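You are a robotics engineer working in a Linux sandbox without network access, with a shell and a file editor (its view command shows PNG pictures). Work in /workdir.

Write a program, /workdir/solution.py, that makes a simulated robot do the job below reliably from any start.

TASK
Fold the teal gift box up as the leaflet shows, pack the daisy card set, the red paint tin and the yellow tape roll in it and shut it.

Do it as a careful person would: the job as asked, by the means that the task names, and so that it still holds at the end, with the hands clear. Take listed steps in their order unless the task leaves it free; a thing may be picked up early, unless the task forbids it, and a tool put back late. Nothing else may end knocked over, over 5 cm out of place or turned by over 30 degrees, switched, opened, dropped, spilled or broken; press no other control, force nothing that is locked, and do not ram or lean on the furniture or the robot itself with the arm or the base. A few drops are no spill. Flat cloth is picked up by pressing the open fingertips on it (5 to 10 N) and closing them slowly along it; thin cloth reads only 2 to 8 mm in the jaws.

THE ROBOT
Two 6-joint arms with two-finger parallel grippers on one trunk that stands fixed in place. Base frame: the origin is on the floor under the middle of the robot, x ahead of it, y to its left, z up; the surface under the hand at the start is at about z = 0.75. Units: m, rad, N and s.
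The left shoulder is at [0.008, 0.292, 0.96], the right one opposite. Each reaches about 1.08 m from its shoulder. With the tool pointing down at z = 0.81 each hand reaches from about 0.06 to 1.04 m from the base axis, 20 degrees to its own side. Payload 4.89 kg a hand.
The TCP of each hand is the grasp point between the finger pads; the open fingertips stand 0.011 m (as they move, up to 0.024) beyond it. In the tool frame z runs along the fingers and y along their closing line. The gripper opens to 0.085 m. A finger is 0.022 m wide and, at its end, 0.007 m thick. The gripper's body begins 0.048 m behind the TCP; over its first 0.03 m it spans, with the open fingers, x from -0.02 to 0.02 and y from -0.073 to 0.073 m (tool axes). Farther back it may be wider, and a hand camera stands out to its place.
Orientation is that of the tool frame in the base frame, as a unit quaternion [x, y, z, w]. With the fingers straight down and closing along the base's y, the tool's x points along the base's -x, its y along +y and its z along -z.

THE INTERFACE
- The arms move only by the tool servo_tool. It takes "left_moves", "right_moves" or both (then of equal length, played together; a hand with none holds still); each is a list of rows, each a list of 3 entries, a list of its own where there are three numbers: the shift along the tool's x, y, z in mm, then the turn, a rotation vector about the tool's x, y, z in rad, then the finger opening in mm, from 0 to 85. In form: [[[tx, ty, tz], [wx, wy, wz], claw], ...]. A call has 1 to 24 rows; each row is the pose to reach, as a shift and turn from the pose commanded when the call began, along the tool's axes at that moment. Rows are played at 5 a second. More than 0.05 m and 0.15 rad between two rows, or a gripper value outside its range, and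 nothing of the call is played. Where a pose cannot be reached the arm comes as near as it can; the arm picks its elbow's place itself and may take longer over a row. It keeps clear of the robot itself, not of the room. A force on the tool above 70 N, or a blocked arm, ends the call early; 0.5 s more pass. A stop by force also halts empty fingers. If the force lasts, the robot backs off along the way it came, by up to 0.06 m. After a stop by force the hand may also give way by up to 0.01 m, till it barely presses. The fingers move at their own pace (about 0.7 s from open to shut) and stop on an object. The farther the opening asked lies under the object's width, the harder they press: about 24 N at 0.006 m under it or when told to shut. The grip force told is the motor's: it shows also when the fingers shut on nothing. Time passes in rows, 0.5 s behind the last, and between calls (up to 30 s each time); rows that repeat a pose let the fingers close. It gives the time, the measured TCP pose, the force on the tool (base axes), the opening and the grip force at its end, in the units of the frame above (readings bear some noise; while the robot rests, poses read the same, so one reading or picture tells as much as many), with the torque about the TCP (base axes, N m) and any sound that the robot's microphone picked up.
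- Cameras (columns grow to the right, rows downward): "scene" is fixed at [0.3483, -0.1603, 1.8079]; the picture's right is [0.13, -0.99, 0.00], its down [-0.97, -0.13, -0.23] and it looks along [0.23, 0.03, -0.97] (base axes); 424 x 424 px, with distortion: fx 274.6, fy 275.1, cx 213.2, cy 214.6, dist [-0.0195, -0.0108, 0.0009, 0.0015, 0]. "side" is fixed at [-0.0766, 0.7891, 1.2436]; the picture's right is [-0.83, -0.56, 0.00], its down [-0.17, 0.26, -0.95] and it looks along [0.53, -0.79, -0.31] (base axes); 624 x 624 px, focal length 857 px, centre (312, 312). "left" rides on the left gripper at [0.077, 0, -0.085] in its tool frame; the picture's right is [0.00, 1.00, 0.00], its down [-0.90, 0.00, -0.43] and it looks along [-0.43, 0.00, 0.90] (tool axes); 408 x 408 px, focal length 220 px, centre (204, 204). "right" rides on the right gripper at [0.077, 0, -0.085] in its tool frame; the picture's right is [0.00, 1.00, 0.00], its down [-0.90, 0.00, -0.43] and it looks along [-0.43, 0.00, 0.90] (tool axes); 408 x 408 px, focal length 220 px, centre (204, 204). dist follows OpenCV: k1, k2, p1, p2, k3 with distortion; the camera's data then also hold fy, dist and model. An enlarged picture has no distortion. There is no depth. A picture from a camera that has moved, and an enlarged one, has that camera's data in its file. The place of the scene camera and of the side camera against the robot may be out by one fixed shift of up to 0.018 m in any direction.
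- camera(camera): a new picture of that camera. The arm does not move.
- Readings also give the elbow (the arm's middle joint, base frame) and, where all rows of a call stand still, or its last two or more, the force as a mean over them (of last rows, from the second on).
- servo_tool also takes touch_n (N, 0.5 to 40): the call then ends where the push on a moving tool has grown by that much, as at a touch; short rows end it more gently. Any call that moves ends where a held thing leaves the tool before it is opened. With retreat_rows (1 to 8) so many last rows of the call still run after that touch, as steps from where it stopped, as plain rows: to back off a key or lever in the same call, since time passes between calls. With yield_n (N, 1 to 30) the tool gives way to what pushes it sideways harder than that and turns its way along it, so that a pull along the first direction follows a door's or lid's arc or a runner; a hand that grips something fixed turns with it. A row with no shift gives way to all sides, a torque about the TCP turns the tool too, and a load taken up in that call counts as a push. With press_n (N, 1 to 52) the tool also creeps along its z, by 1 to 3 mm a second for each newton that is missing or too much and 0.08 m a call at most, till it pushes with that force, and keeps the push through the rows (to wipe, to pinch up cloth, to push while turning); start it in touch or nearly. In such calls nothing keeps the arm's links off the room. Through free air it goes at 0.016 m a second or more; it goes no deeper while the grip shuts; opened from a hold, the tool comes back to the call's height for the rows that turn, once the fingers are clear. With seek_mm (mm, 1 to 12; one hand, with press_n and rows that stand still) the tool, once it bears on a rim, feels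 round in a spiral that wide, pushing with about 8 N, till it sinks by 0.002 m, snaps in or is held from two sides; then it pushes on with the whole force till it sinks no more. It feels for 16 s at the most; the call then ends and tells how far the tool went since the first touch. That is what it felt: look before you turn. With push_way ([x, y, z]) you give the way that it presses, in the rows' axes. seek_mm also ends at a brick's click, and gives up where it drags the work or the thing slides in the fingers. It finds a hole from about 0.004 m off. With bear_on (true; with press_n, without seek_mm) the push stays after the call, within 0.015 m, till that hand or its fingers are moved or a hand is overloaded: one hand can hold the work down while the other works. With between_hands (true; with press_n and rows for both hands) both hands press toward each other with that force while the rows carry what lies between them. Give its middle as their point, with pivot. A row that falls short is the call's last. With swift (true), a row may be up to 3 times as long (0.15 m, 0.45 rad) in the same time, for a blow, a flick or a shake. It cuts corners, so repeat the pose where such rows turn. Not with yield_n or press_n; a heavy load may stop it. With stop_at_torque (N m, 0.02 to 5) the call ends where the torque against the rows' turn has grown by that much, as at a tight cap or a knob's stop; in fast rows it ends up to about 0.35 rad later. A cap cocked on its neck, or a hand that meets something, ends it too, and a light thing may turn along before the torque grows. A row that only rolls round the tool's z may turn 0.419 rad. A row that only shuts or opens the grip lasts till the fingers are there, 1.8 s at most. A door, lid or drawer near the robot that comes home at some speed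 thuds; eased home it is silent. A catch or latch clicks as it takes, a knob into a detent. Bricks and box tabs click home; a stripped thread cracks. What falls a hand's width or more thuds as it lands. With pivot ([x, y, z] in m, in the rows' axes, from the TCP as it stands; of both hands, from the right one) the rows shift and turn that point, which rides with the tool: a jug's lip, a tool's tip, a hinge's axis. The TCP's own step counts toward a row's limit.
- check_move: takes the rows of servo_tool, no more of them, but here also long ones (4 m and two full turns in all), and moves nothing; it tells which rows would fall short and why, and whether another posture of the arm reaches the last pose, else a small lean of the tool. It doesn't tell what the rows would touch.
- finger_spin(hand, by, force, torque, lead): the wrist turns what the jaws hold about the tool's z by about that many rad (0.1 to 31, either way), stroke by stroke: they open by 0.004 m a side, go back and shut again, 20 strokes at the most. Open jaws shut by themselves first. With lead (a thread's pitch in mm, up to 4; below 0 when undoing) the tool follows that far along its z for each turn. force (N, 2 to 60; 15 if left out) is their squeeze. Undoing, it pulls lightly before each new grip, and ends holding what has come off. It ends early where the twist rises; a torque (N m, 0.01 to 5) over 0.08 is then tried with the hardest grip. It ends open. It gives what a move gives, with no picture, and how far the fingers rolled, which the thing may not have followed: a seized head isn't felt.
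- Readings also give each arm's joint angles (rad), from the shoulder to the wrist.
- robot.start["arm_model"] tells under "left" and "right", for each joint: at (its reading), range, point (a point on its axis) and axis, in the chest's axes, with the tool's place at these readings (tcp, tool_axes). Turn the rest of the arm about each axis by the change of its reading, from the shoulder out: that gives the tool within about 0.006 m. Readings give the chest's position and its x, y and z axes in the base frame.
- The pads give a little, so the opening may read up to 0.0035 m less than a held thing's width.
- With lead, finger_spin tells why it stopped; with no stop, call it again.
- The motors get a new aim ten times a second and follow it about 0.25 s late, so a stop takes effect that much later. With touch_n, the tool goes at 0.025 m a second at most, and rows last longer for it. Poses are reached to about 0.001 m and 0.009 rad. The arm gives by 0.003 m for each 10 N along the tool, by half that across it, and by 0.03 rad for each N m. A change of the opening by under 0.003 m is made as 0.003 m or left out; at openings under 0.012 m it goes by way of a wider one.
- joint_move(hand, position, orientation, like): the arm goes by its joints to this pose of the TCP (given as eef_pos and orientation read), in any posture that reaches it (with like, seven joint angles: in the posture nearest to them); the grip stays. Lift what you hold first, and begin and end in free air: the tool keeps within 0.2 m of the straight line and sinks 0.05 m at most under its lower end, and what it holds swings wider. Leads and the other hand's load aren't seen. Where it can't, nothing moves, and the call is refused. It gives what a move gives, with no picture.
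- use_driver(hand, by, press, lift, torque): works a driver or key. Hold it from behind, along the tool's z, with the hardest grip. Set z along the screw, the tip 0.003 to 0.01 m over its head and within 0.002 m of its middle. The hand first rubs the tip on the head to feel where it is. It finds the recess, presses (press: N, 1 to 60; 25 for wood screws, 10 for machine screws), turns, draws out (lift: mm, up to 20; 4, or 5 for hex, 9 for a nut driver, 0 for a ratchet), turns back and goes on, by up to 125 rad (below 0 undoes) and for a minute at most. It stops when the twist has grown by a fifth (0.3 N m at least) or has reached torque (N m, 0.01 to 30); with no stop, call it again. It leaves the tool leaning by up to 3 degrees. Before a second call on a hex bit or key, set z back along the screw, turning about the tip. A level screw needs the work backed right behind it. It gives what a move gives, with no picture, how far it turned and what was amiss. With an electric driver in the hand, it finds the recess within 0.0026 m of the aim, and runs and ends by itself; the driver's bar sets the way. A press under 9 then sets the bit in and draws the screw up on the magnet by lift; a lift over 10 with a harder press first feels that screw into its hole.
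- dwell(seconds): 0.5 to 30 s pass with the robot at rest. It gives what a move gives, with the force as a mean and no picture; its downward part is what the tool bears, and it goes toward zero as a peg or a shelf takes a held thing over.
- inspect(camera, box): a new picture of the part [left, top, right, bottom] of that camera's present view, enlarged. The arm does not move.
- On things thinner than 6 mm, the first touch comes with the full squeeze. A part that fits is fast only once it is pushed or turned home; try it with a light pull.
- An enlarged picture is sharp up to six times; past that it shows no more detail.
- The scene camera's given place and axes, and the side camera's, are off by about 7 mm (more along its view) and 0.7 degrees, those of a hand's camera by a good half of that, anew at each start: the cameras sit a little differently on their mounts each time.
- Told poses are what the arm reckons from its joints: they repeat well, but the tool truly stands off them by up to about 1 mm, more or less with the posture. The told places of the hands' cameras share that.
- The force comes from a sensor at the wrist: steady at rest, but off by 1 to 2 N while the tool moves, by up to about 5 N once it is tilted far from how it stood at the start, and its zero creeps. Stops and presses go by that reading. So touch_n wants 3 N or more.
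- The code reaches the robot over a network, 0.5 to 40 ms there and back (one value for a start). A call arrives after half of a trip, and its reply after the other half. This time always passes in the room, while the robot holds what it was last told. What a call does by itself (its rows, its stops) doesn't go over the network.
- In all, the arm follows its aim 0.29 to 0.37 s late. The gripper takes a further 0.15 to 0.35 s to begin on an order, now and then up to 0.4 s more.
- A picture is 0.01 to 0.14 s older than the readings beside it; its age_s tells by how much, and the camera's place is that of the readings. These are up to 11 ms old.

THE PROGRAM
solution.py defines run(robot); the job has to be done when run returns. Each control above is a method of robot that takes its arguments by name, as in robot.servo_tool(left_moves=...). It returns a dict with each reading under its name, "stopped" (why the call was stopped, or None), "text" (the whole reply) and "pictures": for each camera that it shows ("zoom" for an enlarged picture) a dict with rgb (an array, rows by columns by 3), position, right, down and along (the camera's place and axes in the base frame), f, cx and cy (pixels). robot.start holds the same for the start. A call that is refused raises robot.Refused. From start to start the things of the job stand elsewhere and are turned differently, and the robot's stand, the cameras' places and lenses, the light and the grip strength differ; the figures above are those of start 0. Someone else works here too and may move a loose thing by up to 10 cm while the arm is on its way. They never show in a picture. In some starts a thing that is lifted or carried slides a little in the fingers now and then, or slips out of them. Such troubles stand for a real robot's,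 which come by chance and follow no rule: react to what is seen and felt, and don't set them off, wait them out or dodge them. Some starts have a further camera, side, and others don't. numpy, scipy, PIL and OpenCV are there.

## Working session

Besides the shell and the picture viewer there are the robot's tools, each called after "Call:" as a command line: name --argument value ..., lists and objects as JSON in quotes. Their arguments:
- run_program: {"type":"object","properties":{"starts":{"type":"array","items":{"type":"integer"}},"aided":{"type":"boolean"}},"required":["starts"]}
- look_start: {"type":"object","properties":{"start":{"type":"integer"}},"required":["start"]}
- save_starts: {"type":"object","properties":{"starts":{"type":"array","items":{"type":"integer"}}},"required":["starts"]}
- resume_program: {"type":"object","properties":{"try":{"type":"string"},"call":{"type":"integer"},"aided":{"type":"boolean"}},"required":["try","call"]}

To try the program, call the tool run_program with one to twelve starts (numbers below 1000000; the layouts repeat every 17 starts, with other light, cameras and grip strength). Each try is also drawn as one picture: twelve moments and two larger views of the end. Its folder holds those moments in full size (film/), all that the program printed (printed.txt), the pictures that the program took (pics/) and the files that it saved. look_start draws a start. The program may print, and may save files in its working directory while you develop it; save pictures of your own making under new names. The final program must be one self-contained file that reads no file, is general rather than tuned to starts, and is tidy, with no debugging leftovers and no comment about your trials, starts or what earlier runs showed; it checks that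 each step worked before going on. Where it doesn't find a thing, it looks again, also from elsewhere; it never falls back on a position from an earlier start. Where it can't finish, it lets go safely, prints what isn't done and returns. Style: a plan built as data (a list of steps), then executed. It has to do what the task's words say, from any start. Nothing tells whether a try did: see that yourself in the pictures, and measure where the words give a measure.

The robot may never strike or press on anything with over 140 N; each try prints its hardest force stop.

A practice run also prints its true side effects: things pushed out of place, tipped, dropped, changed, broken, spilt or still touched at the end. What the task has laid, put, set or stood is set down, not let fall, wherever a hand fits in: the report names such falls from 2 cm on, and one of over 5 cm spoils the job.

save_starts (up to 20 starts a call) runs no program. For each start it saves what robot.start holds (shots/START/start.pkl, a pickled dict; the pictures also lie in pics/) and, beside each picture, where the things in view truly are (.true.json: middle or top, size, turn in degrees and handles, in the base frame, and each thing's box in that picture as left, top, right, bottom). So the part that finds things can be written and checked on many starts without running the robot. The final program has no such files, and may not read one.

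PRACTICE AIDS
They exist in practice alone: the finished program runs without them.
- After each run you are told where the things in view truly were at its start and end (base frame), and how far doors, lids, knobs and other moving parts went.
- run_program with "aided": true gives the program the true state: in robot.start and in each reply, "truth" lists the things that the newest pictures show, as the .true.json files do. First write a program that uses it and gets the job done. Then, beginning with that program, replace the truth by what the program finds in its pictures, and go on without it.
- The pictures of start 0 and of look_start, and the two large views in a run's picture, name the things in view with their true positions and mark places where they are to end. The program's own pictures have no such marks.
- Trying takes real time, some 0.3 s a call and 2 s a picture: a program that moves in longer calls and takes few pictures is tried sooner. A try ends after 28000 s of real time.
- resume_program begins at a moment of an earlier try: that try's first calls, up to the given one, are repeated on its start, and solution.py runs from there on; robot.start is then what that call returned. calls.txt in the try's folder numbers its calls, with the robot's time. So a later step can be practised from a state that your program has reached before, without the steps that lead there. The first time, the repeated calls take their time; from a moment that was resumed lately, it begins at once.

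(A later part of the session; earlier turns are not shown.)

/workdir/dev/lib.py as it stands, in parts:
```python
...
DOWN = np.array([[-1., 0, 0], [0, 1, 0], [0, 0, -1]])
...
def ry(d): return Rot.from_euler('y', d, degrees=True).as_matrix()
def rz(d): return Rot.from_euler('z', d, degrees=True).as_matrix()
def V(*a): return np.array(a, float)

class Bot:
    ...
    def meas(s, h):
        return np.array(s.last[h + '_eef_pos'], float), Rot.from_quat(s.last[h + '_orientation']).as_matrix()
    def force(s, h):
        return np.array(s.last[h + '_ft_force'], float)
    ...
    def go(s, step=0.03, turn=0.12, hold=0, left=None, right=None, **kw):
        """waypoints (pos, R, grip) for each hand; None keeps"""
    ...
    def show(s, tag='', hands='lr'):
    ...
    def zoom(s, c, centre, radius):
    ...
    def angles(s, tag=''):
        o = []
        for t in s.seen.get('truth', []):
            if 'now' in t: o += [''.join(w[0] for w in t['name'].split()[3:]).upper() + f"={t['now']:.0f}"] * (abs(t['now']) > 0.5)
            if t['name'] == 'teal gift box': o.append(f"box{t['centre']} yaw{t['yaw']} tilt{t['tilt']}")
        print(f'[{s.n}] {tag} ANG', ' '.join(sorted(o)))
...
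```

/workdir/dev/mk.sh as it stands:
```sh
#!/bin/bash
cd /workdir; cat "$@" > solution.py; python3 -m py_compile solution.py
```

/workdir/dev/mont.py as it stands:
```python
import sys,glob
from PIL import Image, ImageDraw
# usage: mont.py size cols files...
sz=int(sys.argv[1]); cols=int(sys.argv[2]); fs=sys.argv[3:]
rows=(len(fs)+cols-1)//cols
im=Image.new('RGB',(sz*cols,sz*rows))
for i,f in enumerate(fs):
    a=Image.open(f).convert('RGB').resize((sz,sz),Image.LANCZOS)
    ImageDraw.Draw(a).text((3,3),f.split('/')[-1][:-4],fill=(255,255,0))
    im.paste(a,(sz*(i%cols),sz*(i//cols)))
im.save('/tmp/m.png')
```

Call:
run_program --starts '[9]'

```text
start 9: the program ran to its end; ended at 100 s after 58 calls; force stops 0; side effects: none; picture: runs/009_start9/film.png
truly, at the start (base frame, m): teal gift box middle [0.614, -0.215, 0.751], turned -87.0 degrees; daisy card set middle [0.406, -0.076, 0.759], turned -8.0 degrees; teal gift box inside top [0.616, -0.215, 0.753], turned -87.0 degrees; red paint tin middle [0.681, 0.016, 0.76], turned 17.0 degrees; yellow tape roll middle [0.62, -0.418, 0.759], turned 82.0 degrees; teal gift box right front ear middle [0.531, -0.331, 0.751], turned to 0.0 degrees (shut 90.0, open 0.0); teal gift box right side middle [0.621, -0.326, 0.751], turned to 0.0 degrees (shut 90.0, open 0.0); teal gift box right back ear middle [0.708, -0.32, 0.751], turned to 0.0 degrees (shut 90.0, open 0.0); teal gift box front wall middle [0.526, -0.221, 0.751], turned to -0.0 degrees (shut 90.0, open 0.0); teal gift box wall top middle [0.504, -0.222, 0.751], turned to -0.0 degrees (shut 90.0, open 0.0); teal gift box inner wall middle [0.482, -0.223, 0.751], turned to 0.0 degrees (shut 90.0, open 0.0); teal gift box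 left side middle [0.607, -0.105, 0.751], turned to 0.0 degrees (shut 90.0, open 0.0); teal gift box left front ear middle [0.518, -0.111, 0.751], turned to 0.0 degrees (shut 90.0, open 0.0); leaflet middle [0.84, -0.6, 0.883], turned -101.0 degrees; teal gift box left back ear middle [0.695, -0.1, 0.751], turned to 0.0 degrees (shut 90.0, open 0.0); teal gift box back wall middle [0.702, -0.21, 0.751], turned to -0.0 degrees (shut 90.0, open 0.0)
truly, at the end (base frame, m): teal gift box middle [0.614, -0.215, 0.751], turned -87.0 degrees; daisy card set middle [0.406, -0.076, 0.759], turned -8.0 degrees; teal gift box inside top [0.616, -0.215, 0.753], turned -87.0 degrees; red paint tin middle [0.681, 0.016, 0.76], turned 17.0 degrees; yellow tape roll middle [0.62, -0.418, 0.759], turned 82.0 degrees; teal gift box left front ear middle [0.518, -0.111, 0.751], turned to 0.0 degrees (shut 90.0, open 0.0); teal gift box left side middle [0.607, -0.105, 0.751], turned to 0.0 degrees (shut 90.0, open 0.0); teal gift box right front ear middle [0.531, -0.331, 0.751], turned to 0.0 degrees (shut 90.0, open 0.0); teal gift box wall top middle [0.504, -0.222, 0.751], turned to -0.0 degrees (shut 90.0, open 0.0); teal gift box inner wall middle [0.482, -0.223, 0.751], turned to 0.0 degrees (shut 90.0, open 0.0); teal gift box front wall middle [0.526, -0.221, 0.751], turned to -0.0 degrees (shut 90.0, open 0.0); teal gift box right side middle [0.621, -0.326, 0.751], turned to 0.0 degrees (shut 90.0, open 0.0); teal gift box left back ear middle [0.695, -0.1, 0.751], turned to 0.0 degrees (shut 90.0, open 0.0); teal gift box right back ear middle [0.708, -0.32, 0.751], turned to 0.0 degrees (shut 90.0, open 0.0); teal gift box back wall middle [0.702, -0.21, 0.751], turned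 to -0.0 degrees (shut 90.0, open 0.0); teal gift box left lid wing middle [0.782, -0.104, 0.751], turned to 0.0 degrees (shut 90.0, open 0.0)
truly, parts that move: teal gift box right front ear turns from 90 (shut) to 0 (open) degrees: 0 at the start, 0 to 0 on the way, 0 at the end; teal gift box right side turns from 90 (shut) to 0 (open) degrees: 0 at the start, 0 to 0 on the way, 0 at the end; teal gift box right back ear turns from 90 (shut) to 0 (open) degrees: 0 at the start, 0 to 0 on the way, 0 at the end; teal gift box front wall turns from 90 (shut) to 0 (open) degrees: -0 at the start, -0 to -0 on the way, -0 at the end; teal gift box wall top turns from 90 (shut) to 0 (open) degrees: -0 at the start, -0 to -0 on the way, -0 at the end; teal gift box inner wall turns from 90 (shut) to 0 (open) degrees: 0 at the start, 0 to 0 on the way, 0 at the end; teal gift box left side turns from 90 (shut) to 0 (open) degrees: 0 at the start, 0 to 0 on the way, 0 at the end; teal gift box left front ear turns from 90 (shut) to 0 (open) degrees: 0 at the start, 0 to 0 on the way, 0 at the end
[2]  |l 499.6,100.1,925.8 F 0.4,0.2,0.4 w85.3 |r 500.1,-68.7,1022.9 F 0.3,-2.5,-2.2 w85.3
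[ 0.0008  1.     -0.0012] [ 0.4998 -0.2003  1.0008]
y0 ref z -0.2 Fz 1.0 [ 0.  0. -1.]
y10 ref z 1.7 Fz 1.4 [ 0.169  0.002 -0.986]
y20 ref z 4.0 Fz 2.1 [ 0.348 -0.002 -0.937]
y30 ref z 5.4 Fz 2.4 [ 0.5    0.    -0.866]
y45 ref z 7.8 Fz 2.5 [ 0.704  0.002 -0.71 ]
y55 ref z 9.1 Fz 2.7 [ 0.819  0.    -0.573]
x10 ref z 0.6 Fz 1.6 [ 0.002 -0.175 -0.985]
x20 ref z 1.2 Fz 1.6 [-0.005 -0.343 -0.939]
x30 ref z 2.0 Fz 2.1 [ 0.005 -0.502 -0.865]
x40 ref z 2.7 Fz 1.6 [ 0.001 -0.64  -0.769]
ox0 ref z 0.0 Fz 1.2 [-0.002  0.    -1.   ]
ox10 ref z 1.0 Fz 1.3 [-0.004 -0.169 -0.986]
ox20 ref z 1.8 Fz 1.1 [ 0.004 -0.347 -0.938]
ox30 ref z 2.5 Fz 2.1 [ 0.002 -0.499 -0.867]
ox40 ref z 3.3 Fz 2.7 [-0.    -0.641 -0.767]
```

```bash
cd /workdir; python3 dev/mont.py 560 3 $(ls runs/009_start9/pics/*zoom.png); for f in runs/009_start9/pics/*zoom.json; do cat $f | cut -c1-60,140-; echo; done
```

```text
{"position": [0.4997, -0.2003, 1.0008], "right": [-1.0, 0.00": 509.5, "cx": 205.2, "cy": 171.5, "age_s": 0.038}

{"position": [0.4995, -0.2003, 1.0008], "right": [-1.0, 0.00": 509.5, "cx": 205.2, "cy": 171.5, "age_s": 0.045}

{"position": [0.4995, -0.2003, 1.0008], "right": [-1.0, 0.00": 1519.9, "cx": 3.5, "cy": 435.7, "age_s": 0.032}

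{"position": [0.4995, -0.2003, 1.0008], "right": [-1.0, 0.00": 509.5, "cx": 205.2, "cy": 171.5, "age_s": 0.029}

{"position": [0.4995, -0.2003, 1.0008], "right": [-1.0, 0.00": 1519.9, "cx": 207.5, "cy": 487.5, "age_s": 0.015}

{"position": [0.4995, -0.2003, 1.0008], "right": [-1.0, 0.00": 1519.9, "cx": 207.5, "cy": 487.5, "age_s": 0.023}
```

View /tmp/m.png

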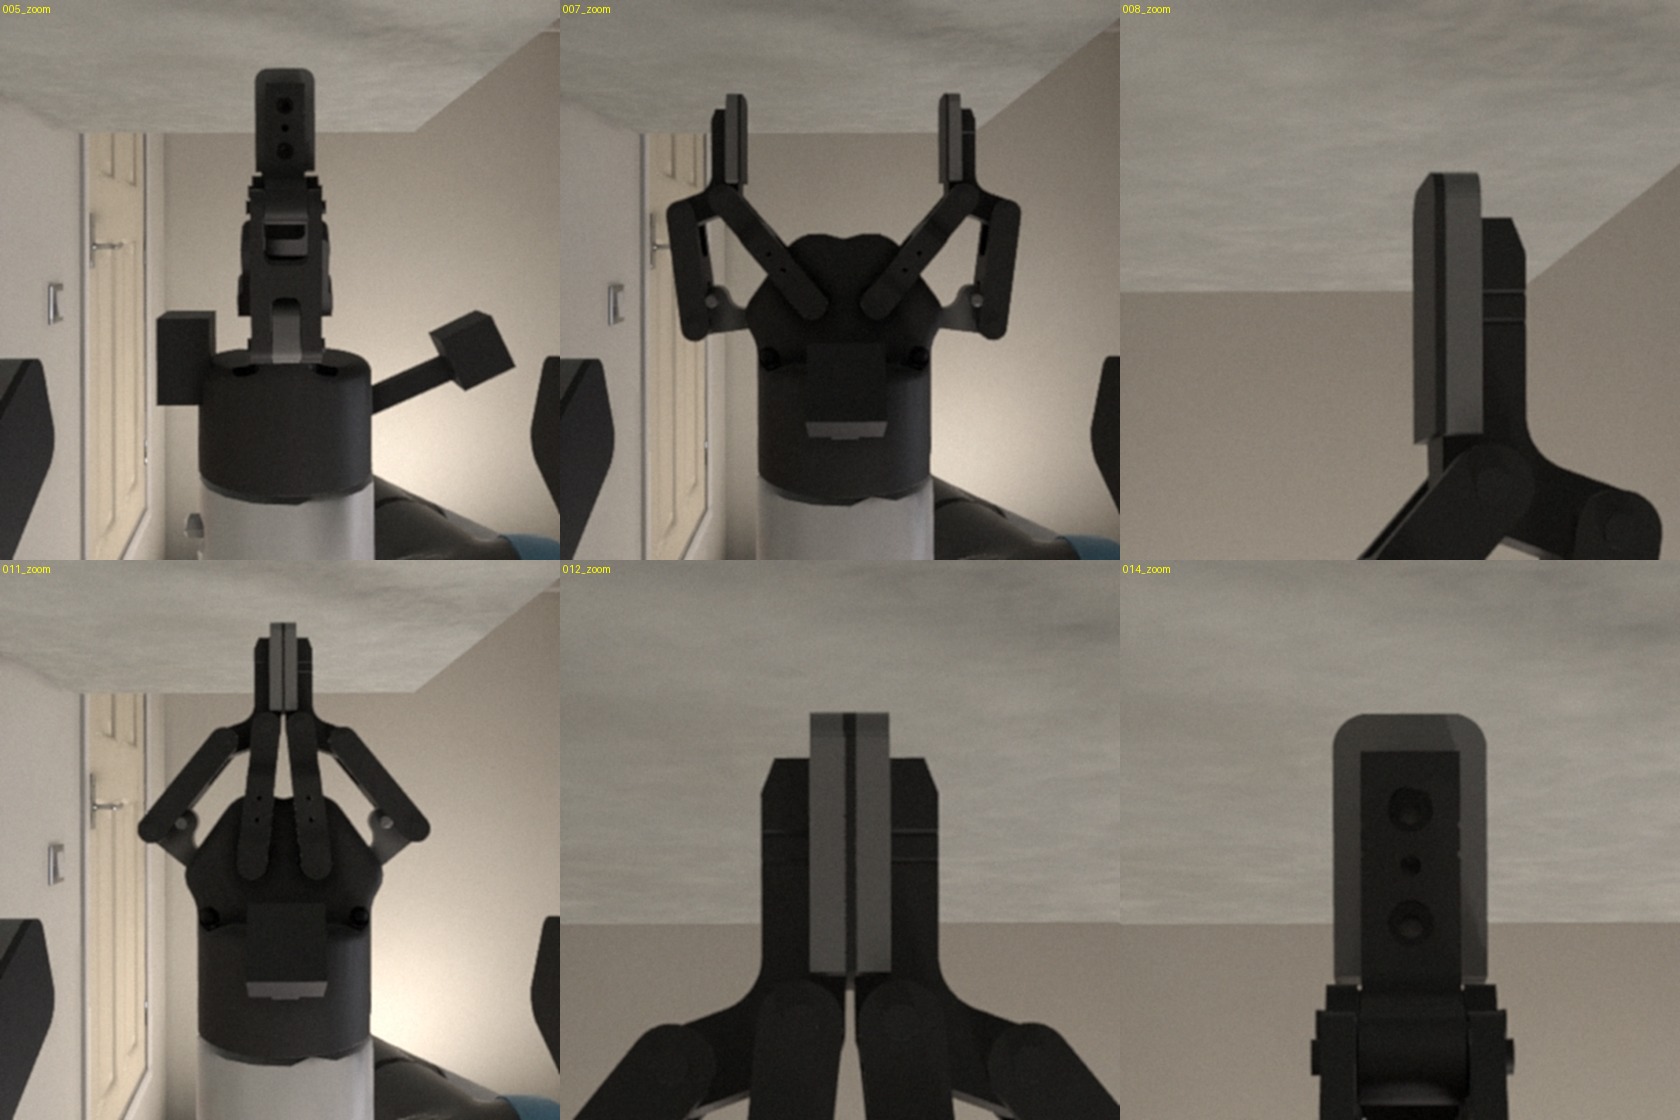

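```bash
cd /workdir
cat > dev/e5.py <<'EOF'
def run(robot):
    b = Bot(robot)
    C = V(0.614, -0.2154, 0.75); B = rz(-86.55)
    b.frame = (C, B)
    def W(x, y, z): return C + B @ V(x, y, z) / 1000
    def T(x, y, z, R, g=0): return (W(x, y, z) - B @ R[:, 2] * 0.024, B @ R, g)
    RL = ry(-25) @ DOWN
    b.go(left=T(-60, 0, 150, RL), right=T(136, 0, 150, DOWN))
    b.go(left=T(-60, 0, 20, RL))
    b.go(left=T(-60, 0, 0, RL), step=0.002, touch_n=4)
    b.go(left=(None, None, 0), hold=5, press_n=25, bear_on=True, push_way=(RL.T @ V(0,0,-1)).tolist()); b.show('press')
    def trial(name, R, off, g, clear, force, steps):
        def P(x, y, z): return (W(x, y, z) - B @ R @ off, B @ R, g)
        def pad():
            p, Rm = b.meas('right'); return B.T @ (p + Rm @ off - C) * 1000
        def sh(t): print(f'  {t}', np.round(pad(), 1), np.round(B.T @ b.force('right'), 1))
        print(name)
        b.go(right=P(135, 0, 60)); b.go(right=P(135, 0, 8), hold=2)
        b.go(right=P(135, 0, -4), step=0.002, touch_n=3)
        z0 = pad()[2] + clear
        b.go(right=P(135, 0, z0), hold=1)
        for x in np.arange(131, 124, -0.7):
            b.go(right=P(x, 0, z0), step=0.002, hold=1)
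            if x < 130.5: sh('in %.1f' % x)
            if (B.T @ b.force('right'))[0] > force: break
        L = x - 91.4
        def arc(a): return P(91.4 + L * np.cos(np.radians(a)), 0, z0 + L * np.sin(np.radians(a)))
        for a in steps:
            b.go(right=[arc(a)], step=0.004, hold=1); sh(f'arc {a}')
        b.zoom('side', W(60, 0, 40), 0.13); b.angles()
        b.go(right=P(145, 0, 30))
        b.zoom('side', W(60, 0, 40), 0.13); b.angles()
        return any(t.get('now', 0) > 5 for t in b.seen['truth'])
    RR = ry(3) @ rz(90) @ DOWN
    sg = np.sign(RR[0, 1])
    if trial('pad', RR, V(0, sg * 0.04265, 0.011), 85, 0.3, 5, [3, 6, 12, 20]): return
    if trial('back', rz(90) @ DOWN, V(0, -sg * 0.0045, 0.024), 0, 0.4, 10, [6, 20]): return
    if trial('narrow', rz(180) @ DOWN, V(-0.011, 0, 0.024), 0, 0.4, 15, [20]): return
EOF
dev/mk.sh dev/lib.py dev/e5.py
```

```text
(no output)
```

Call:
run_program --starts '[9]' --aided true

```text
start 9: the program ran to its end; ended at 69 s after 58 calls; force stops 0; side effects: gift box is still touched; picture: runs/010_start9/film.png
truly, at the start (base frame, m): teal gift box middle [0.614, -0.215, 0.751], turned -87.0 degrees; daisy card set middle [0.406, -0.076, 0.759], turned -8.0 degrees; teal gift box inside top [0.616, -0.215, 0.753], turned -87.0 degrees; red paint tin middle [0.681, 0.016, 0.76], turned 17.0 degrees; yellow tape roll middle [0.62, -0.418, 0.759], turned 82.0 degrees; teal gift box right front ear middle [0.531, -0.331, 0.751], turned to 0.0 degrees (shut 90.0, open 0.0); teal gift box right side middle [0.621, -0.326, 0.751], turned to 0.0 degrees (shut 90.0, open 0.0); teal gift box right back ear middle [0.708, -0.32, 0.751], turned to 0.0 degrees (shut 90.0, open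 0.0); teal gift box front wall middle [0.526, -0.221, 0.751], turned to -0.0 degrees (shut 90.0, open 0.0); teal gift box wall top middle [0.504, -0.222, 0.751], turned to -0.0 degrees (shut 90.0, open 0.0); teal gift box inner wall middle [0.482, -0.223, 0.751], turned to 0.0 degrees (shut 90.0, open 0.0); teal gift box left side middle [0.607, -0.105, 0.751], turned to 0.0 degrees (shut 90.0, open 0.0); teal gift box left front ear middle [0.518, -0.111, 0.751], turned to 0.0 degrees (shut 90.0, open 0.0); leaflet middle [0.84, -0.6, 0.883], turned -101.0 degrees; teal gift box left back ear middle [0.695, -0.1, 0.751], turned to 0.0 degrees (shut 90.0, open 0.0); teal gift box back wall middle [0.702, -0.21, 0.751], turned to -0.0 degrees (shut 90.0, open 0.0)
truly, at the end (base frame, m): teal gift box middle [0.615, -0.215, 0.751], turned -87.0 degrees; daisy card set middle [0.406, -0.076, 0.759], turned -8.0 degrees; teal gift box inside top [0.617, -0.215, 0.753], turned -87.0 degrees; red paint tin middle [0.681, 0.016, 0.76], turned 17.0 degrees; yellow tape roll middle [0.62, -0.418, 0.759], turned 82.0 degrees; teal gift box left side middle [0.609, -0.104, 0.752], turned to 0.7 degrees (shut 90.0, open 0.0); teal gift box right side middle [0.621, -0.325, 0.752], turned to 0.1 degrees (shut 90.0, open 0.0); teal gift box left back ear middle [0.696, -0.1, 0.752], turned to 0.0 degrees (shut 90.0, open 0.0); teal gift box left front ear middle [0.52, -0.11, 0.752], turned to 0.0 degrees (shut 90.0, open 0.0); teal gift box right back ear middle [0.709, -0.32, 0.752], turned to 0.7 degrees (shut 90.0, open 0.0); teal gift box right front ear middle [0.532, -0.33, 0.752], turned to 0.0 degrees (shut 90.0, open 0.0); teal gift box front wall middle [0.527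, -0.22, 0.752], turned to 0.0 degrees (shut 90.0, open 0.0); teal gift box back wall middle [0.703, -0.21, 0.752], turned to 0.3 degrees (shut 90.0, open 0.0); teal gift box wall top middle [0.505, -0.221, 0.752], turned to -0.0 degrees (shut 90.0, open 0.0); teal gift box inner wall middle [0.483, -0.222, 0.752], turned to -0.0 degrees (shut 90.0, open 0.0); teal gift box left lid wing middle [0.783, -0.104, 0.752], turned to 0.0 degrees (shut 90.0, open 0.0)
truly, parts that move: teal gift box right front ear turns from 90 (shut) to 0 (open) degrees: 0 at the start, 0 to 0 on the way, 0 at the end; teal gift box right side turns from 90 (shut) to 0 (open) degrees: 0 at the start, 0 to 14.4 on the way, 0.1 at the end; teal gift box right back ear turns from 90 (shut) to 0 (open) degrees: 0 at the start, 0 to 0.8 on the way, 0.7 at the end; teal gift box front wall turns from 90 (shut) to 0 (open) degrees: -0 at the start, -0 to -0 on the way, 0 at the end; teal gift box wall top turns from 90 (shut) to 0 (open) degrees: -0 at the start, -0 to -0 on the way, -0 at the end; teal gift box inner wall turns from 90 (shut) to 0 (open) degrees: 0 at the start, 0 to 0 on the way, -0 at the end; teal gift box left side turns from 90 (shut) to 0 (open) degrees: 0 at the start, 0 to 0.7 on the way, 0.7 at the end; teal gift box left front ear turns from 90 (shut) to 0 (open) degrees: 0 at the start, 0 to 0 on the way, 0 at the end
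[4] press |l -59.8,-0.2,7.0 F -2.7,-4.5,25.1 |r 136.0,-0.5,150.1 F -0.0,-0.2,0.8
pad
  in 130.3 [131.2   0.6   0.3] [-0.2  0.4  0.2]
  in 129.6 [130.2   0.7  -0.3] [ 0.1 -0.4  0.6]
  in 128.9 [129.4   0.6   0. ] [ 1.9  0.1 -0.1]
  in 128.2 [129.4   0.6   0. ] [ 1.9  0.1 -0.1]
  in 127.5 [129.3   0.6   0.4] [ 4.   0.3 -0.4]
  in 126.8 [129.3   0.8   0.1] [ 6.  -0.8  0.9]
  arc 3 [129.1   1.    1.6] [ 6.3 -0.6 -0.4]
  arc 6 [128.8   1.    3.8] [ 7.2  1.1 -1.3]
  arc 12 [128.6   0.8   6.4] [ 6.5  1.7 -2.3]
  arc 20 [127.5   0.8  11. ] [ 8.4  1.3 -2.2]
[20]  ANG LS=1 RS=13 box[0.615, -0.215, 0.753] yaw-87.0 tilt1
[22]  ANG LS=1 RBE=1 box[0.615, -0.215, 0.751] yaw-87.0 tilt0
back
  in 130.3 [131.    1.1   0.2] [ 0.4 -0.7  0.6]
  in 129.6 [130.7   1.1   0. ] [ 2.9 -1.   1.9]
  in 128.9 [130.5   1.1   0.2] [ 3.6 -0.8  0.2]
  in 128.2 [130.2   0.9   0.1] [5.9 0.5 1.5]
  in 127.5 [130.2   0.9   0.1] [5.9 0.6 1.7]
  in 126.8 [129.9   0.9   0.5] [ 8.7 -0.5 -0.1]
  in 126.1 [129.8   1.    0.3] [ 9.2 -0.9  1.1]
  in 125.4 [129.7   0.8  -0. ] [10.9 -1.8  1.2]
  arc 6 [129.2   1.1   3.3] [10.4 -0.7 -1.8]
  arc 20 [127.7   0.7  11.2] [10.5 -0.9 -2.1]
[38]  ANG LS=1 RBE=1 RS=14 box[0.615, -0.215, 0.752] yaw-87.0 tilt0
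[40]  ANG LS=1 RBE=1 box[0.615, -0.215, 0.751] yaw-87.0 tilt0
narrow
  in 130.3 [130.4  -0.4  -0. ] [ 0.7 -0.3  0.1]
  in 129.6 [129.4  -0.4   0.4] [ 0.6 -0.   0.5]
  in 128.9 [129.5  -0.3   0.3] [ 0.9 -0.1  0.7]
  in 128.2 [129.1  -0.3  -0. ] [ 3.6 -0.1  1.1]
  in 127.5 [129.   -0.3   0.2] [4.3 0.3 0.5]
  in 126.8 [129.   -0.3   0.3] [ 6.8 -0.9  0.6]
  in 126.1 [129.   -0.3   0.3] [ 7.1 -0.8  0.4]
  in 125.4 [129.   -0.3   0.1] [10.3 -0.2  1.3]
  in 124.7 [129.   -0.2   0.4] [12.6 -0.8  0.6]
  arc 20 [122.5  -0.1  11.5] [ 0.1 -0.1 -0.1]
[56]  ANG LS=1 RBE=1 box[0.615, -0.215, 0.751] yaw-87.0 tilt0
[58]  ANG LS=1 RBE=1 box[0.615, -0.215, 0.751] yaw-87.0 tilt0
```

```bash
cd /workdir && cat > dev/e6.py <<'EOF'
def run(robot):
    b = Bot(robot)
    C = V(0.614, -0.2154, 0.75); B = rz(-86.55)
    b.frame = (C, B)
    def W(x, y, z): return C + B @ V(x, y, z) / 1000
    def T(x, y, z, R, g=0): return (W(x, y, z) - B @ R[:, 2] * 0.024, B @ R, g)
    RL = ry(-30) @ DOWN
    R = rz(90) @ DOWN; sg = np.sign(R[0, 1]); off = V(0, -sg * 0.0045, 0.024)
    def P(x, y, z): return (W(x, y, z) - B @ R @ off, B @ R, 0)
    def pad():
        p, Rm = b.meas('right'); return B.T @ (p + Rm @ off - C) * 1000
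    def sh(t): print(f'  {t}', np.round(pad(), 1), np.round(B.T @ b.force('right'), 1))
    def look(): b.zoom('scene', W(60, 0, 40), 0.16); b.angles()
    def look(): b.zoom('side', W(60, 0, 40), 0.13); b.angles()
    b.go(left=T(-20, 0, 150, RL), right=P(135, 0, 150))
    b.go(left=T(-20, 0, 20, RL), right=P(135, 0, 8))
    b.go(left=T(-20, 0, 0, RL), step=0.002, touch_n=4)
    b.go(left=(None, None, 0), hold=5, press_n=30, bear_on=True, push_way=(RL.T @ V(0,0,-1)).tolist()); b.show('press')
    b.go(right=P(135, 0, -4), step=0.002, touch_n=3)
    z0 = pad()[2] + 0.4
    b.go(right=P(135, 0, z0), hold=1)
    L = 38.4 - 5.5
    def arc(a, L=L): return P(91.4 + L * np.cos(np.radians(a)), 0, z0 + L * np.sin(np.radians(a)))
    b.go(right=arc(0), step=0.002, hold=1); sh('pre')
    for a in (10, 20, 30, 40, 50, 60):
        b.go(right=[arc(a - 5), arc(a)], step=0.004, hold=1); sh(f'arc {a}')
        if a in (20, 40, 60): look()
    b.go(right=P(140, 0, 32), step=0.005); look()
    def face(a, r=30):
        a = np.radians(a)
        return P(91.4 + r * np.cos(a) + 1.5 * np.sin(a), 0, 1.5 + r * np.sin(a) - 1.5 * np.cos(a))
    b.go(right=P(135, 0, 15))
    b.go(right=P(100, 0, 20), step=0.004, hold=1); sh('f75')
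    for a in (90, 105, 120, 135):
        b.go(right=[face(a - 10), face(a - 5), face(a)], step=0.004, hold=1); sh(f'face {a}'); look()
        b.go(right=[face(a - 20), face(max(a - 40, 80)), P(120, 0, 25)], step=0.006); look()
    b.r.dwell(seconds=20); b.n += 1; look()
EOF
dev/mk.sh dev/lib.py dev/e6.py
```

```text
(no output)
```

Call:
run_program --starts '[9]' --aided true

```text
start 9: the program ran to its end; ended at 69 s after 38 calls; force stops 0; side effects: gift box is still touched; gift box right side is still touched; picture: runs/011_start9/film.png
truly, at the start (base frame, m): teal gift box middle [0.614, -0.215, 0.751], turned -87.0 degrees; daisy card set middle [0.406, -0.076, 0.759], turned -8.0 degrees; teal gift box inside top [0.616, -0.215, 0.753], turned -87.0 degrees; red paint tin middle [0.681, 0.016, 0.76], turned 17.0 degrees; yellow tape roll middle [0.62, -0.418, 0.759], turned 82.0 degrees; teal gift box right front ear middle [0.531, -0.331, 0.751], turned to 0.0 degrees (shut 90.0, open 0.0); teal gift box right side middle [0.621, -0.326, 0.751], turned to 0.0 degrees (shut 90.0, open 0.0); teal gift box right back ear middle [0.708, -0.32, 0.751], turned to 0.0 degrees (shut 90.0, open 0.0); teal gift box front wall middle [0.526, -0.221, 0.751], turned to -0.0 degrees (shut 90.0, open 0.0); teal gift box wall top middle [0.504, -0.222, 0.751], turned to -0.0 degrees (shut 90.0, open 0.0); teal gift box inner wall middle [0.482, -0.223, 0.751], turned to 0.0 degrees (shut 90.0, open 0.0); teal gift box left side middle [0.607, -0.105, 0.751], turned to 0.0 degrees (shut 90.0, open 0.0); teal gift box left front ear middle [0.518, -0.111, 0.751], turned to 0.0 degrees (shut 90.0, open 0.0); leaflet middle [0.84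, -0.6, 0.883], turned -101.0 degrees; teal gift box left back ear middle [0.695, -0.1, 0.751], turned to 0.0 degrees (shut 90.0, open 0.0); teal gift box back wall middle [0.702, -0.21, 0.751], turned to -0.0 degrees (shut 90.0, open 0.0)
truly, at the end (base frame, m): teal gift box middle [0.616, -0.215, 0.751], turned -87.0 degrees; daisy card set middle [0.406, -0.076, 0.759], turned -8.0 degrees; teal gift box inside top [0.617, -0.215, 0.753], turned -87.0 degrees; red paint tin middle [0.681, 0.016, 0.76], turned 17.0 degrees; yellow tape roll middle [0.62, -0.418, 0.759], turned 82.0 degrees; teal gift box right side middle [0.622, -0.318, 0.767], turned to 53.3 degrees (shut 90.0, open 0.0); teal gift box left side middle [0.609, -0.104, 0.752], turned to 0.0 degrees (shut 90.0, open 0.0); teal gift box right back ear middle [0.709, -0.312, 0.767], turned to 0.0 degrees (shut 90.0, open 0.0); teal gift box right front ear middle [0.533, -0.323, 0.767], turned to 0.0 degrees (shut 90.0, open 0.0); teal gift box front wall middle [0.527, -0.22, 0.751], turned to -0.0 degrees (shut 90.0, open 0.0); teal gift box back wall middle [0.704, -0.21, 0.751], turned to 0.0 degrees (shut 90.0, open 0.0); teal gift box wall top middle [0.505, -0.221, 0.752], turned to -0.0 degrees (shut 90.0, open 0.0); teal gift box left back ear middle [0.696, -0.1, 0.752], turned to 0.0 degrees (shut 90.0, open 0.0); teal gift box left front ear middle [0.52, -0.11, 0.752], turned to 0.0 degrees (shut 90.0, open 0.0); teal gift box inner wall middle [0.483, -0.223, 0.752], turned to -0.0 degrees (shut 90.0, open 0.0); teal gift box lid middle [0.787, -0.205, 0.752], turned to -0.0 degrees (shut 90.0, open 0.0)
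truly, parts that move: teal gift box right front ear turns from 90 (shut) to 0 (open) degrees: 0 at the start, 0 to 0 on the way, 0 at the end; teal gift box right side turns from 90 (shut) to 0 (open) degrees: 0 at the start, 0 to 131 on the way, 53.3 at the end; teal gift box right back ear turns from 90 (shut) to 0 (open) degrees: 0 at the start, 0 to 0 on the way, 0 at the end; teal gift box front wall turns from 90 (shut) to 0 (open) degrees: -0 at the start, -0 to -0 on the way, -0 at the end; teal gift box wall top turns from 90 (shut) to 0 (open) degrees: -0 at the start, -0 to -0 on the way, -0 at the end; teal gift box inner wall turns from 90 (shut) to 0 (open) degrees: 0 at the start, 0 to 0 on the way, -0 at the end; teal gift box left side turns from 90 (shut) to 0 (open) degrees: 0 at the start, 0 to 0 on the way, 0 at the end; teal gift box left front ear turns from 90 (shut) to 0 (open) degrees: 0 at the start, 0 to 0 on the way, 0 at the end
[4] press |l -19.3,-0.6,7.9 F -3.2,-5.6,30.2 |r 139.1,-0.8,8.1 F -0.6,0.0,0.8
  pre [129.6   0.1   0.2] [12.6  0.8  1. ]
  arc 10 [128.9   0.2   5.6] [13.2  1.5  0.1]
  arc 20 [127.4   0.7  11.5] [12.5  0.7 -0.6]
[10]  ANG RS=18 box[0.614, -0.215, 0.751] yaw-87.0 tilt0
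  arc 30 [124.9   0.3  16.9] [13.  -1.   1.3]
  arc 40 [121.1   0.6  22.7] [11.4 -1.4  3. ]
[13]  ANG RS=38 box[0.615, -0.215, 0.751] yaw-87.0 tilt0
  arc 50 [116.5   0.9  27.9] [11.  -0.5  4.9]
  arc 60 [111.5   1.   31.5] [9.3 0.8 6.9]
[16]  ANG RS=58 box[0.615, -0.215, 0.751] yaw-87.0 tilt0
[18]  ANG RS=26 box[0.615, -0.215, 0.751] yaw-87.0 tilt0
  f75 [105.5   1.1  31.2] [15.5 -5.9 26.4]
  face 90 [94.4  0.9 33.5] [5.1 1.  6. ]
[22]  ANG RS=89 box[0.615, -0.214, 0.751] yaw-86.0 tilt0
[24]  ANG RS=45 box[0.615, -0.214, 0.751] yaw-86.0 tilt0
  face 105 [86.1  0.4 32.8] [ 3.2 -0.4  5.5]
[26]  ANG RS=102 box[0.615, -0.214, 0.751] yaw-86.0 tilt0
[28]  ANG RS=50 box[0.615, -0.215, 0.751] yaw-87.0 tilt0
  face 120 [78.1  0.2 29.8] [2.  0.8 4.7]
[30]  ANG RS=117 box[0.615, -0.215, 0.751] yaw-87.0 tilt0
[32]  ANG RS=50 box[0.615, -0.215, 0.751] yaw-87.0 tilt0
  face 135 [72.1  0.3 24.8] [ 0.9 -0.1  4.8]
[34]  ANG RS=131 box[0.615, -0.215, 0.751] yaw-87.0 tilt0
[36]  ANG RS=53 box[0.615, -0.215, 0.751] yaw-87.0 tilt0
[38]  ANG RS=53 box[0.616, -0.215, 0.751] yaw-87.0 tilt0
```

```bash
cd /workdir && python3 - <<'EOF'
s=open('dev/e6.py').read()
a=s.index("    for a in (10, 20")
s=s[:a]+'''    b.go(right=[arc(a) for a in range(5, 61, 5)], step=0.004, hold=1); sh('60'); look()
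    b.go(right=P(135, 0, 45), step=0.005); look()
    R = rz(180) @ DOWN; off = V(-0.011, 0, 0.024)
    def face(a, r=30):
        a = np.radians(a)
        return P(91.4 + r * np.cos(a) + 1.5 * np.sin(a), 0, 1.5 + r * np.sin(a) - 1.5 * np.cos(a))
    b.go(right=P(135, 0, 60)); b.go(right=P(135, 0, 8))
    b.go(right=[P(125, 0, 8), P(110, 0, 15), P(100, 0, 22)], step=0.004, hold=1); sh('f75'); look()
    for a in (90, 105, 120, 135, 150):
        b.go(right=[face(a - 25), face(a - 15), face(a - 5), face(a)], step=0.004, hold=1); sh(f'face {a}'); look()
        b.go(right=[face(a - 15), face(max(a - 35, 80)), face(80), P(125, 0, 25)], step=0.006); look()
    b.r.dwell(seconds=20); b.n += 1; look()
    b.r.dwell(seconds=30); b.r.dwell(seconds=30); b.n += 2; look()
'''
open('dev/e6.py','w').write(s)
EOF
dev/mk.sh dev/lib.py dev/e6.py
```

```text
(no output)
```

Call:
run_program --starts '[9]' --aided true

```text
start 9: the program ran to its end; ended at 141 s after 40 calls; force stops 0; side effects: gift box is still touched; picture: runs/012_start9/film.png
truly, at the start (base frame, m): teal gift box middle [0.614, -0.215, 0.751], turned -87.0 degrees; daisy card set middle [0.406, -0.076, 0.759], turned -8.0 degrees; teal gift box inside top [0.616, -0.215, 0.753], turned -87.0 degrees; red paint tin middle [0.681, 0.016, 0.76], turned 17.0 degrees; yellow tape roll middle [0.62, -0.418, 0.759], turned 82.0 degrees; teal gift box right front ear middle [0.531, -0.331, 0.751], turned to 0.0 degrees (shut 90.0, open 0.0); teal gift box right side middle [0.621, -0.326, 0.751], turned to 0.0 degrees (shut 90.0, open 0.0); teal gift box right back ear middle [0.708, -0.32, 0.751], turned to 0.0 degrees (shut 90.0, open 0.0); teal gift box front wall middle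 [0.526, -0.221, 0.751], turned to -0.0 degrees (shut 90.0, open 0.0); teal gift box wall top middle [0.504, -0.222, 0.751], turned to -0.0 degrees (shut 90.0, open 0.0); teal gift box inner wall middle [0.482, -0.223, 0.751], turned to 0.0 degrees (shut 90.0, open 0.0); teal gift box left side middle [0.607, -0.105, 0.751], turned to 0.0 degrees (shut 90.0, open 0.0); teal gift box left front ear middle [0.518, -0.111, 0.751], turned to 0.0 degrees (shut 90.0, open 0.0); leaflet middle [0.84, -0.6, 0.883], turned -101.0 degrees; teal gift box left back ear middle [0.695, -0.1, 0.751], turned to 0.0 degrees (shut 90.0, open 0.0); teal gift box back wall middle [0.702, -0.21, 0.751], turned to -0.0 degrees (shut 90.0, open 0.0)
truly, at the end (base frame, m): teal gift box middle [0.616, -0.216, 0.751], turned -87.0 degrees; daisy card set middle [0.406, -0.076, 0.759], turned -8.0 degrees; teal gift box inside top [0.617, -0.216, 0.753], turned -87.0 degrees; red paint tin middle [0.681, 0.016, 0.76], turned 17.0 degrees; yellow tape roll middle [0.62, -0.418, 0.759], turned 82.0 degrees; teal gift box right side middle [0.621, -0.312, 0.77], turned to 75.7 degrees (shut 90.0, open 0.0); teal gift box left side middle [0.61, -0.105, 0.752], turned to 0.0 degrees (shut 90.0, open 0.0); teal gift box front wall middle [0.528, -0.221, 0.751], turned to -0.0 degrees (shut 90.0, open 0.0); teal gift box back wall middle [0.704, -0.211, 0.751], turned to 0.0 degrees (shut 90.0, open 0.0); teal gift box right back ear middle [0.709, -0.308, 0.77], turned to -2.1 degrees (shut 90.0, open 0.0); teal gift box right front ear middle [0.532, -0.318, 0.77], turned to -2.1 degrees (shut 90.0, open 0.0); teal gift box wall top middle [0.505, -0.222, 0.752], turned to -0.0 degrees (shut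 90.0, open 0.0); teal gift box left back ear middle [0.697, -0.101, 0.752], turned to 0.0 degrees (shut 90.0, open 0.0); teal gift box left front ear middle [0.521, -0.111, 0.752], turned to -0.0 degrees (shut 90.0, open 0.0); teal gift box inner wall middle [0.483, -0.223, 0.752], turned to -0.0 degrees (shut 90.0, open 0.0); teal gift box lid middle [0.787, -0.206, 0.752], turned to -0.0 degrees (shut 90.0, open 0.0)
truly, parts that move: teal gift box right front ear turns from 90 (shut) to 0 (open) degrees: 0 at the start, -13.7 to 0 on the way, -2.1 at the end; teal gift box right side turns from 90 (shut) to 0 (open) degrees: 0 at the start, 0 to 141.3 on the way, 75.7 at the end; teal gift box right back ear turns from 90 (shut) to 0 (open) degrees: 0 at the start, -13.6 to 0 on the way, -2.1 at the end; teal gift box front wall turns from 90 (shut) to 0 (open) degrees: -0 at the start, -0 to -0 on the way, -0 at the end; teal gift box wall top turns from 90 (shut) to 0 (open) degrees: -0 at the start, -0 to -0 on the way, -0 at the end; teal gift box inner wall turns from 90 (shut) to 0 (open) degrees: 0 at the start, 0 to 0 on the way, -0 at the end; teal gift box left side turns from 90 (shut) to 0 (open) degrees: 0 at the start, 0 to 0 on the way, 0 at the end; teal gift box left front ear turns from 90 (shut) to 0 (open) degrees: 0 at the start, 0 to 0 on the way, -0 at the end
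[4] press |l -19.3,-0.6,7.9 F -3.2,-5.6,30.2 |r 139.1,-0.8,8.1 F -0.6,0.0,0.8
  pre [129.6   0.1   0.2] [12.6  0.8  1. ]
  60 [111.9   0.5  31.5] [9.4 0.  7.8]
[9]  ANG RS=58 box[0.614, -0.215, 0.751] yaw-87.0 tilt0
[11]  ANG RS=26 box[0.615, -0.215, 0.751] yaw-87.0 tilt0
  f75 [101.3   1.7  20.9] [ 4.   0.4 -1.2]
[15]  ANG RS=77 box[0.615, -0.215, 0.751] yaw-87.0 tilt0
  face 90 [94.1  0.3 29.8] [ 4.   0.5 -1.9]
[17]  ANG RS=88 box[0.615, -0.215, 0.751] yaw-87.0 tilt0
[19]  ANG RS=43 box[0.615, -0.215, 0.751] yaw-87.0 tilt0
  face 105 [86.8  0.5 30.7] [ 4.1 -0.   1.8]
[21]  ANG RS=102 box[0.615, -0.215, 0.751] yaw-87.0 tilt0
[23]  ANG RS=51 box[0.615, -0.215, 0.751] yaw-87.0 tilt0
  face 120 [78.7  0.9 27.3] [4.3 0.  0.6]
[25]  ANG RS=119 box[0.615, -0.215, 0.751] yaw-87.0 tilt0
[27]  ANG RS=60 box[0.615, -0.215, 0.751] yaw-87.0 tilt0
  face 135 [72.4  0.4 23.7] [4.9 0.4 1.5]
[29]  ANG RS=133 box[0.615, -0.215, 0.751] yaw-87.0 tilt0
[31]  ANG RS=68 box[0.615, -0.216, 0.751] yaw-87.0 tilt0
  face 150 [69.4  0.2 20.4] [ 8.6 -2.9  8.7]
[33]  ANG RBE=-14 RFE=-14 RS=141 box[0.615, -0.215, 0.751] yaw-87.0 tilt0
[35]  ANG RBE=-2 RFE=-2 RS=76 box[0.615, -0.215, 0.751] yaw-87.0 tilt0
[37]  ANG RBE=-2 RFE=-2 RS=76 box[0.615, -0.216, 0.751] yaw-87.0 tilt0
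[40]  ANG RBE=-2 RFE=-2 RS=76 box[0.616, -0.216, 0.751] yaw-87.0 tilt0
```

```bash
cd /workdir
cat > dev/rect.py <<'EOF'
import numpy as np, cv2, pickle
def project(p, P):
    d = P - p['position']; z = d @ p['along']
    x, y = d @ p['right'] / z, d @ p['down'] / z
    if 'dist' in p:
        k1, k2, p1, p2, k3 = p['dist']; r2 = x*x + y*y; k = 1 + r2*(k1 + r2*(k2 + r2*k3))
        x, y = x*k + 2*p1*x*y + p2*(r2 + 2*x*x), y*k + p1*(r2 + 2*y*y) + 2*p2*x*y
    return np.stack([p['cx'] + p['f']*x, p['cy'] + p.get('fy', p['f'])*y], -1)
if __name__ == '__main__':
    ims=[]
    for s in range(17):
        p = pickle.load(open(f'shots/{s}/start.pkl','rb'))['pictures']['scene']
        xs = np.arange(1.15, 0.0, -0.004); ys = np.arange(0.8, -0.9, -0.004)
        X, Y = np.meshgrid(xs, ys, indexing='ij')
        uv = project(p, np.stack([X, Y, 0*X + 0.75], -1)).astype(np.float32)
        im = cv2.remap(p['rgb'], uv[...,0]-0.5, uv[...,1]-0.5, cv2.INTER_LINEAR).copy()
        for x in (0.2, 1.0): im[int((1.15-x)/0.004), ::4] = (255,0,0)
        for y in (0, -0.2, 0.5): im[::4, int((0.8-y)/0.004)] = (255,255,0)
        ims.append(im)
    ims += [0*ims[0]]*3
    cv2.imwrite('/tmp/m.png', np.vstack([np.hstack(ims[i:i+4]) for i in range(0,20,4)])[...,::-1])
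EOF
python3 dev/rect.py
```

```text
(no output)
```

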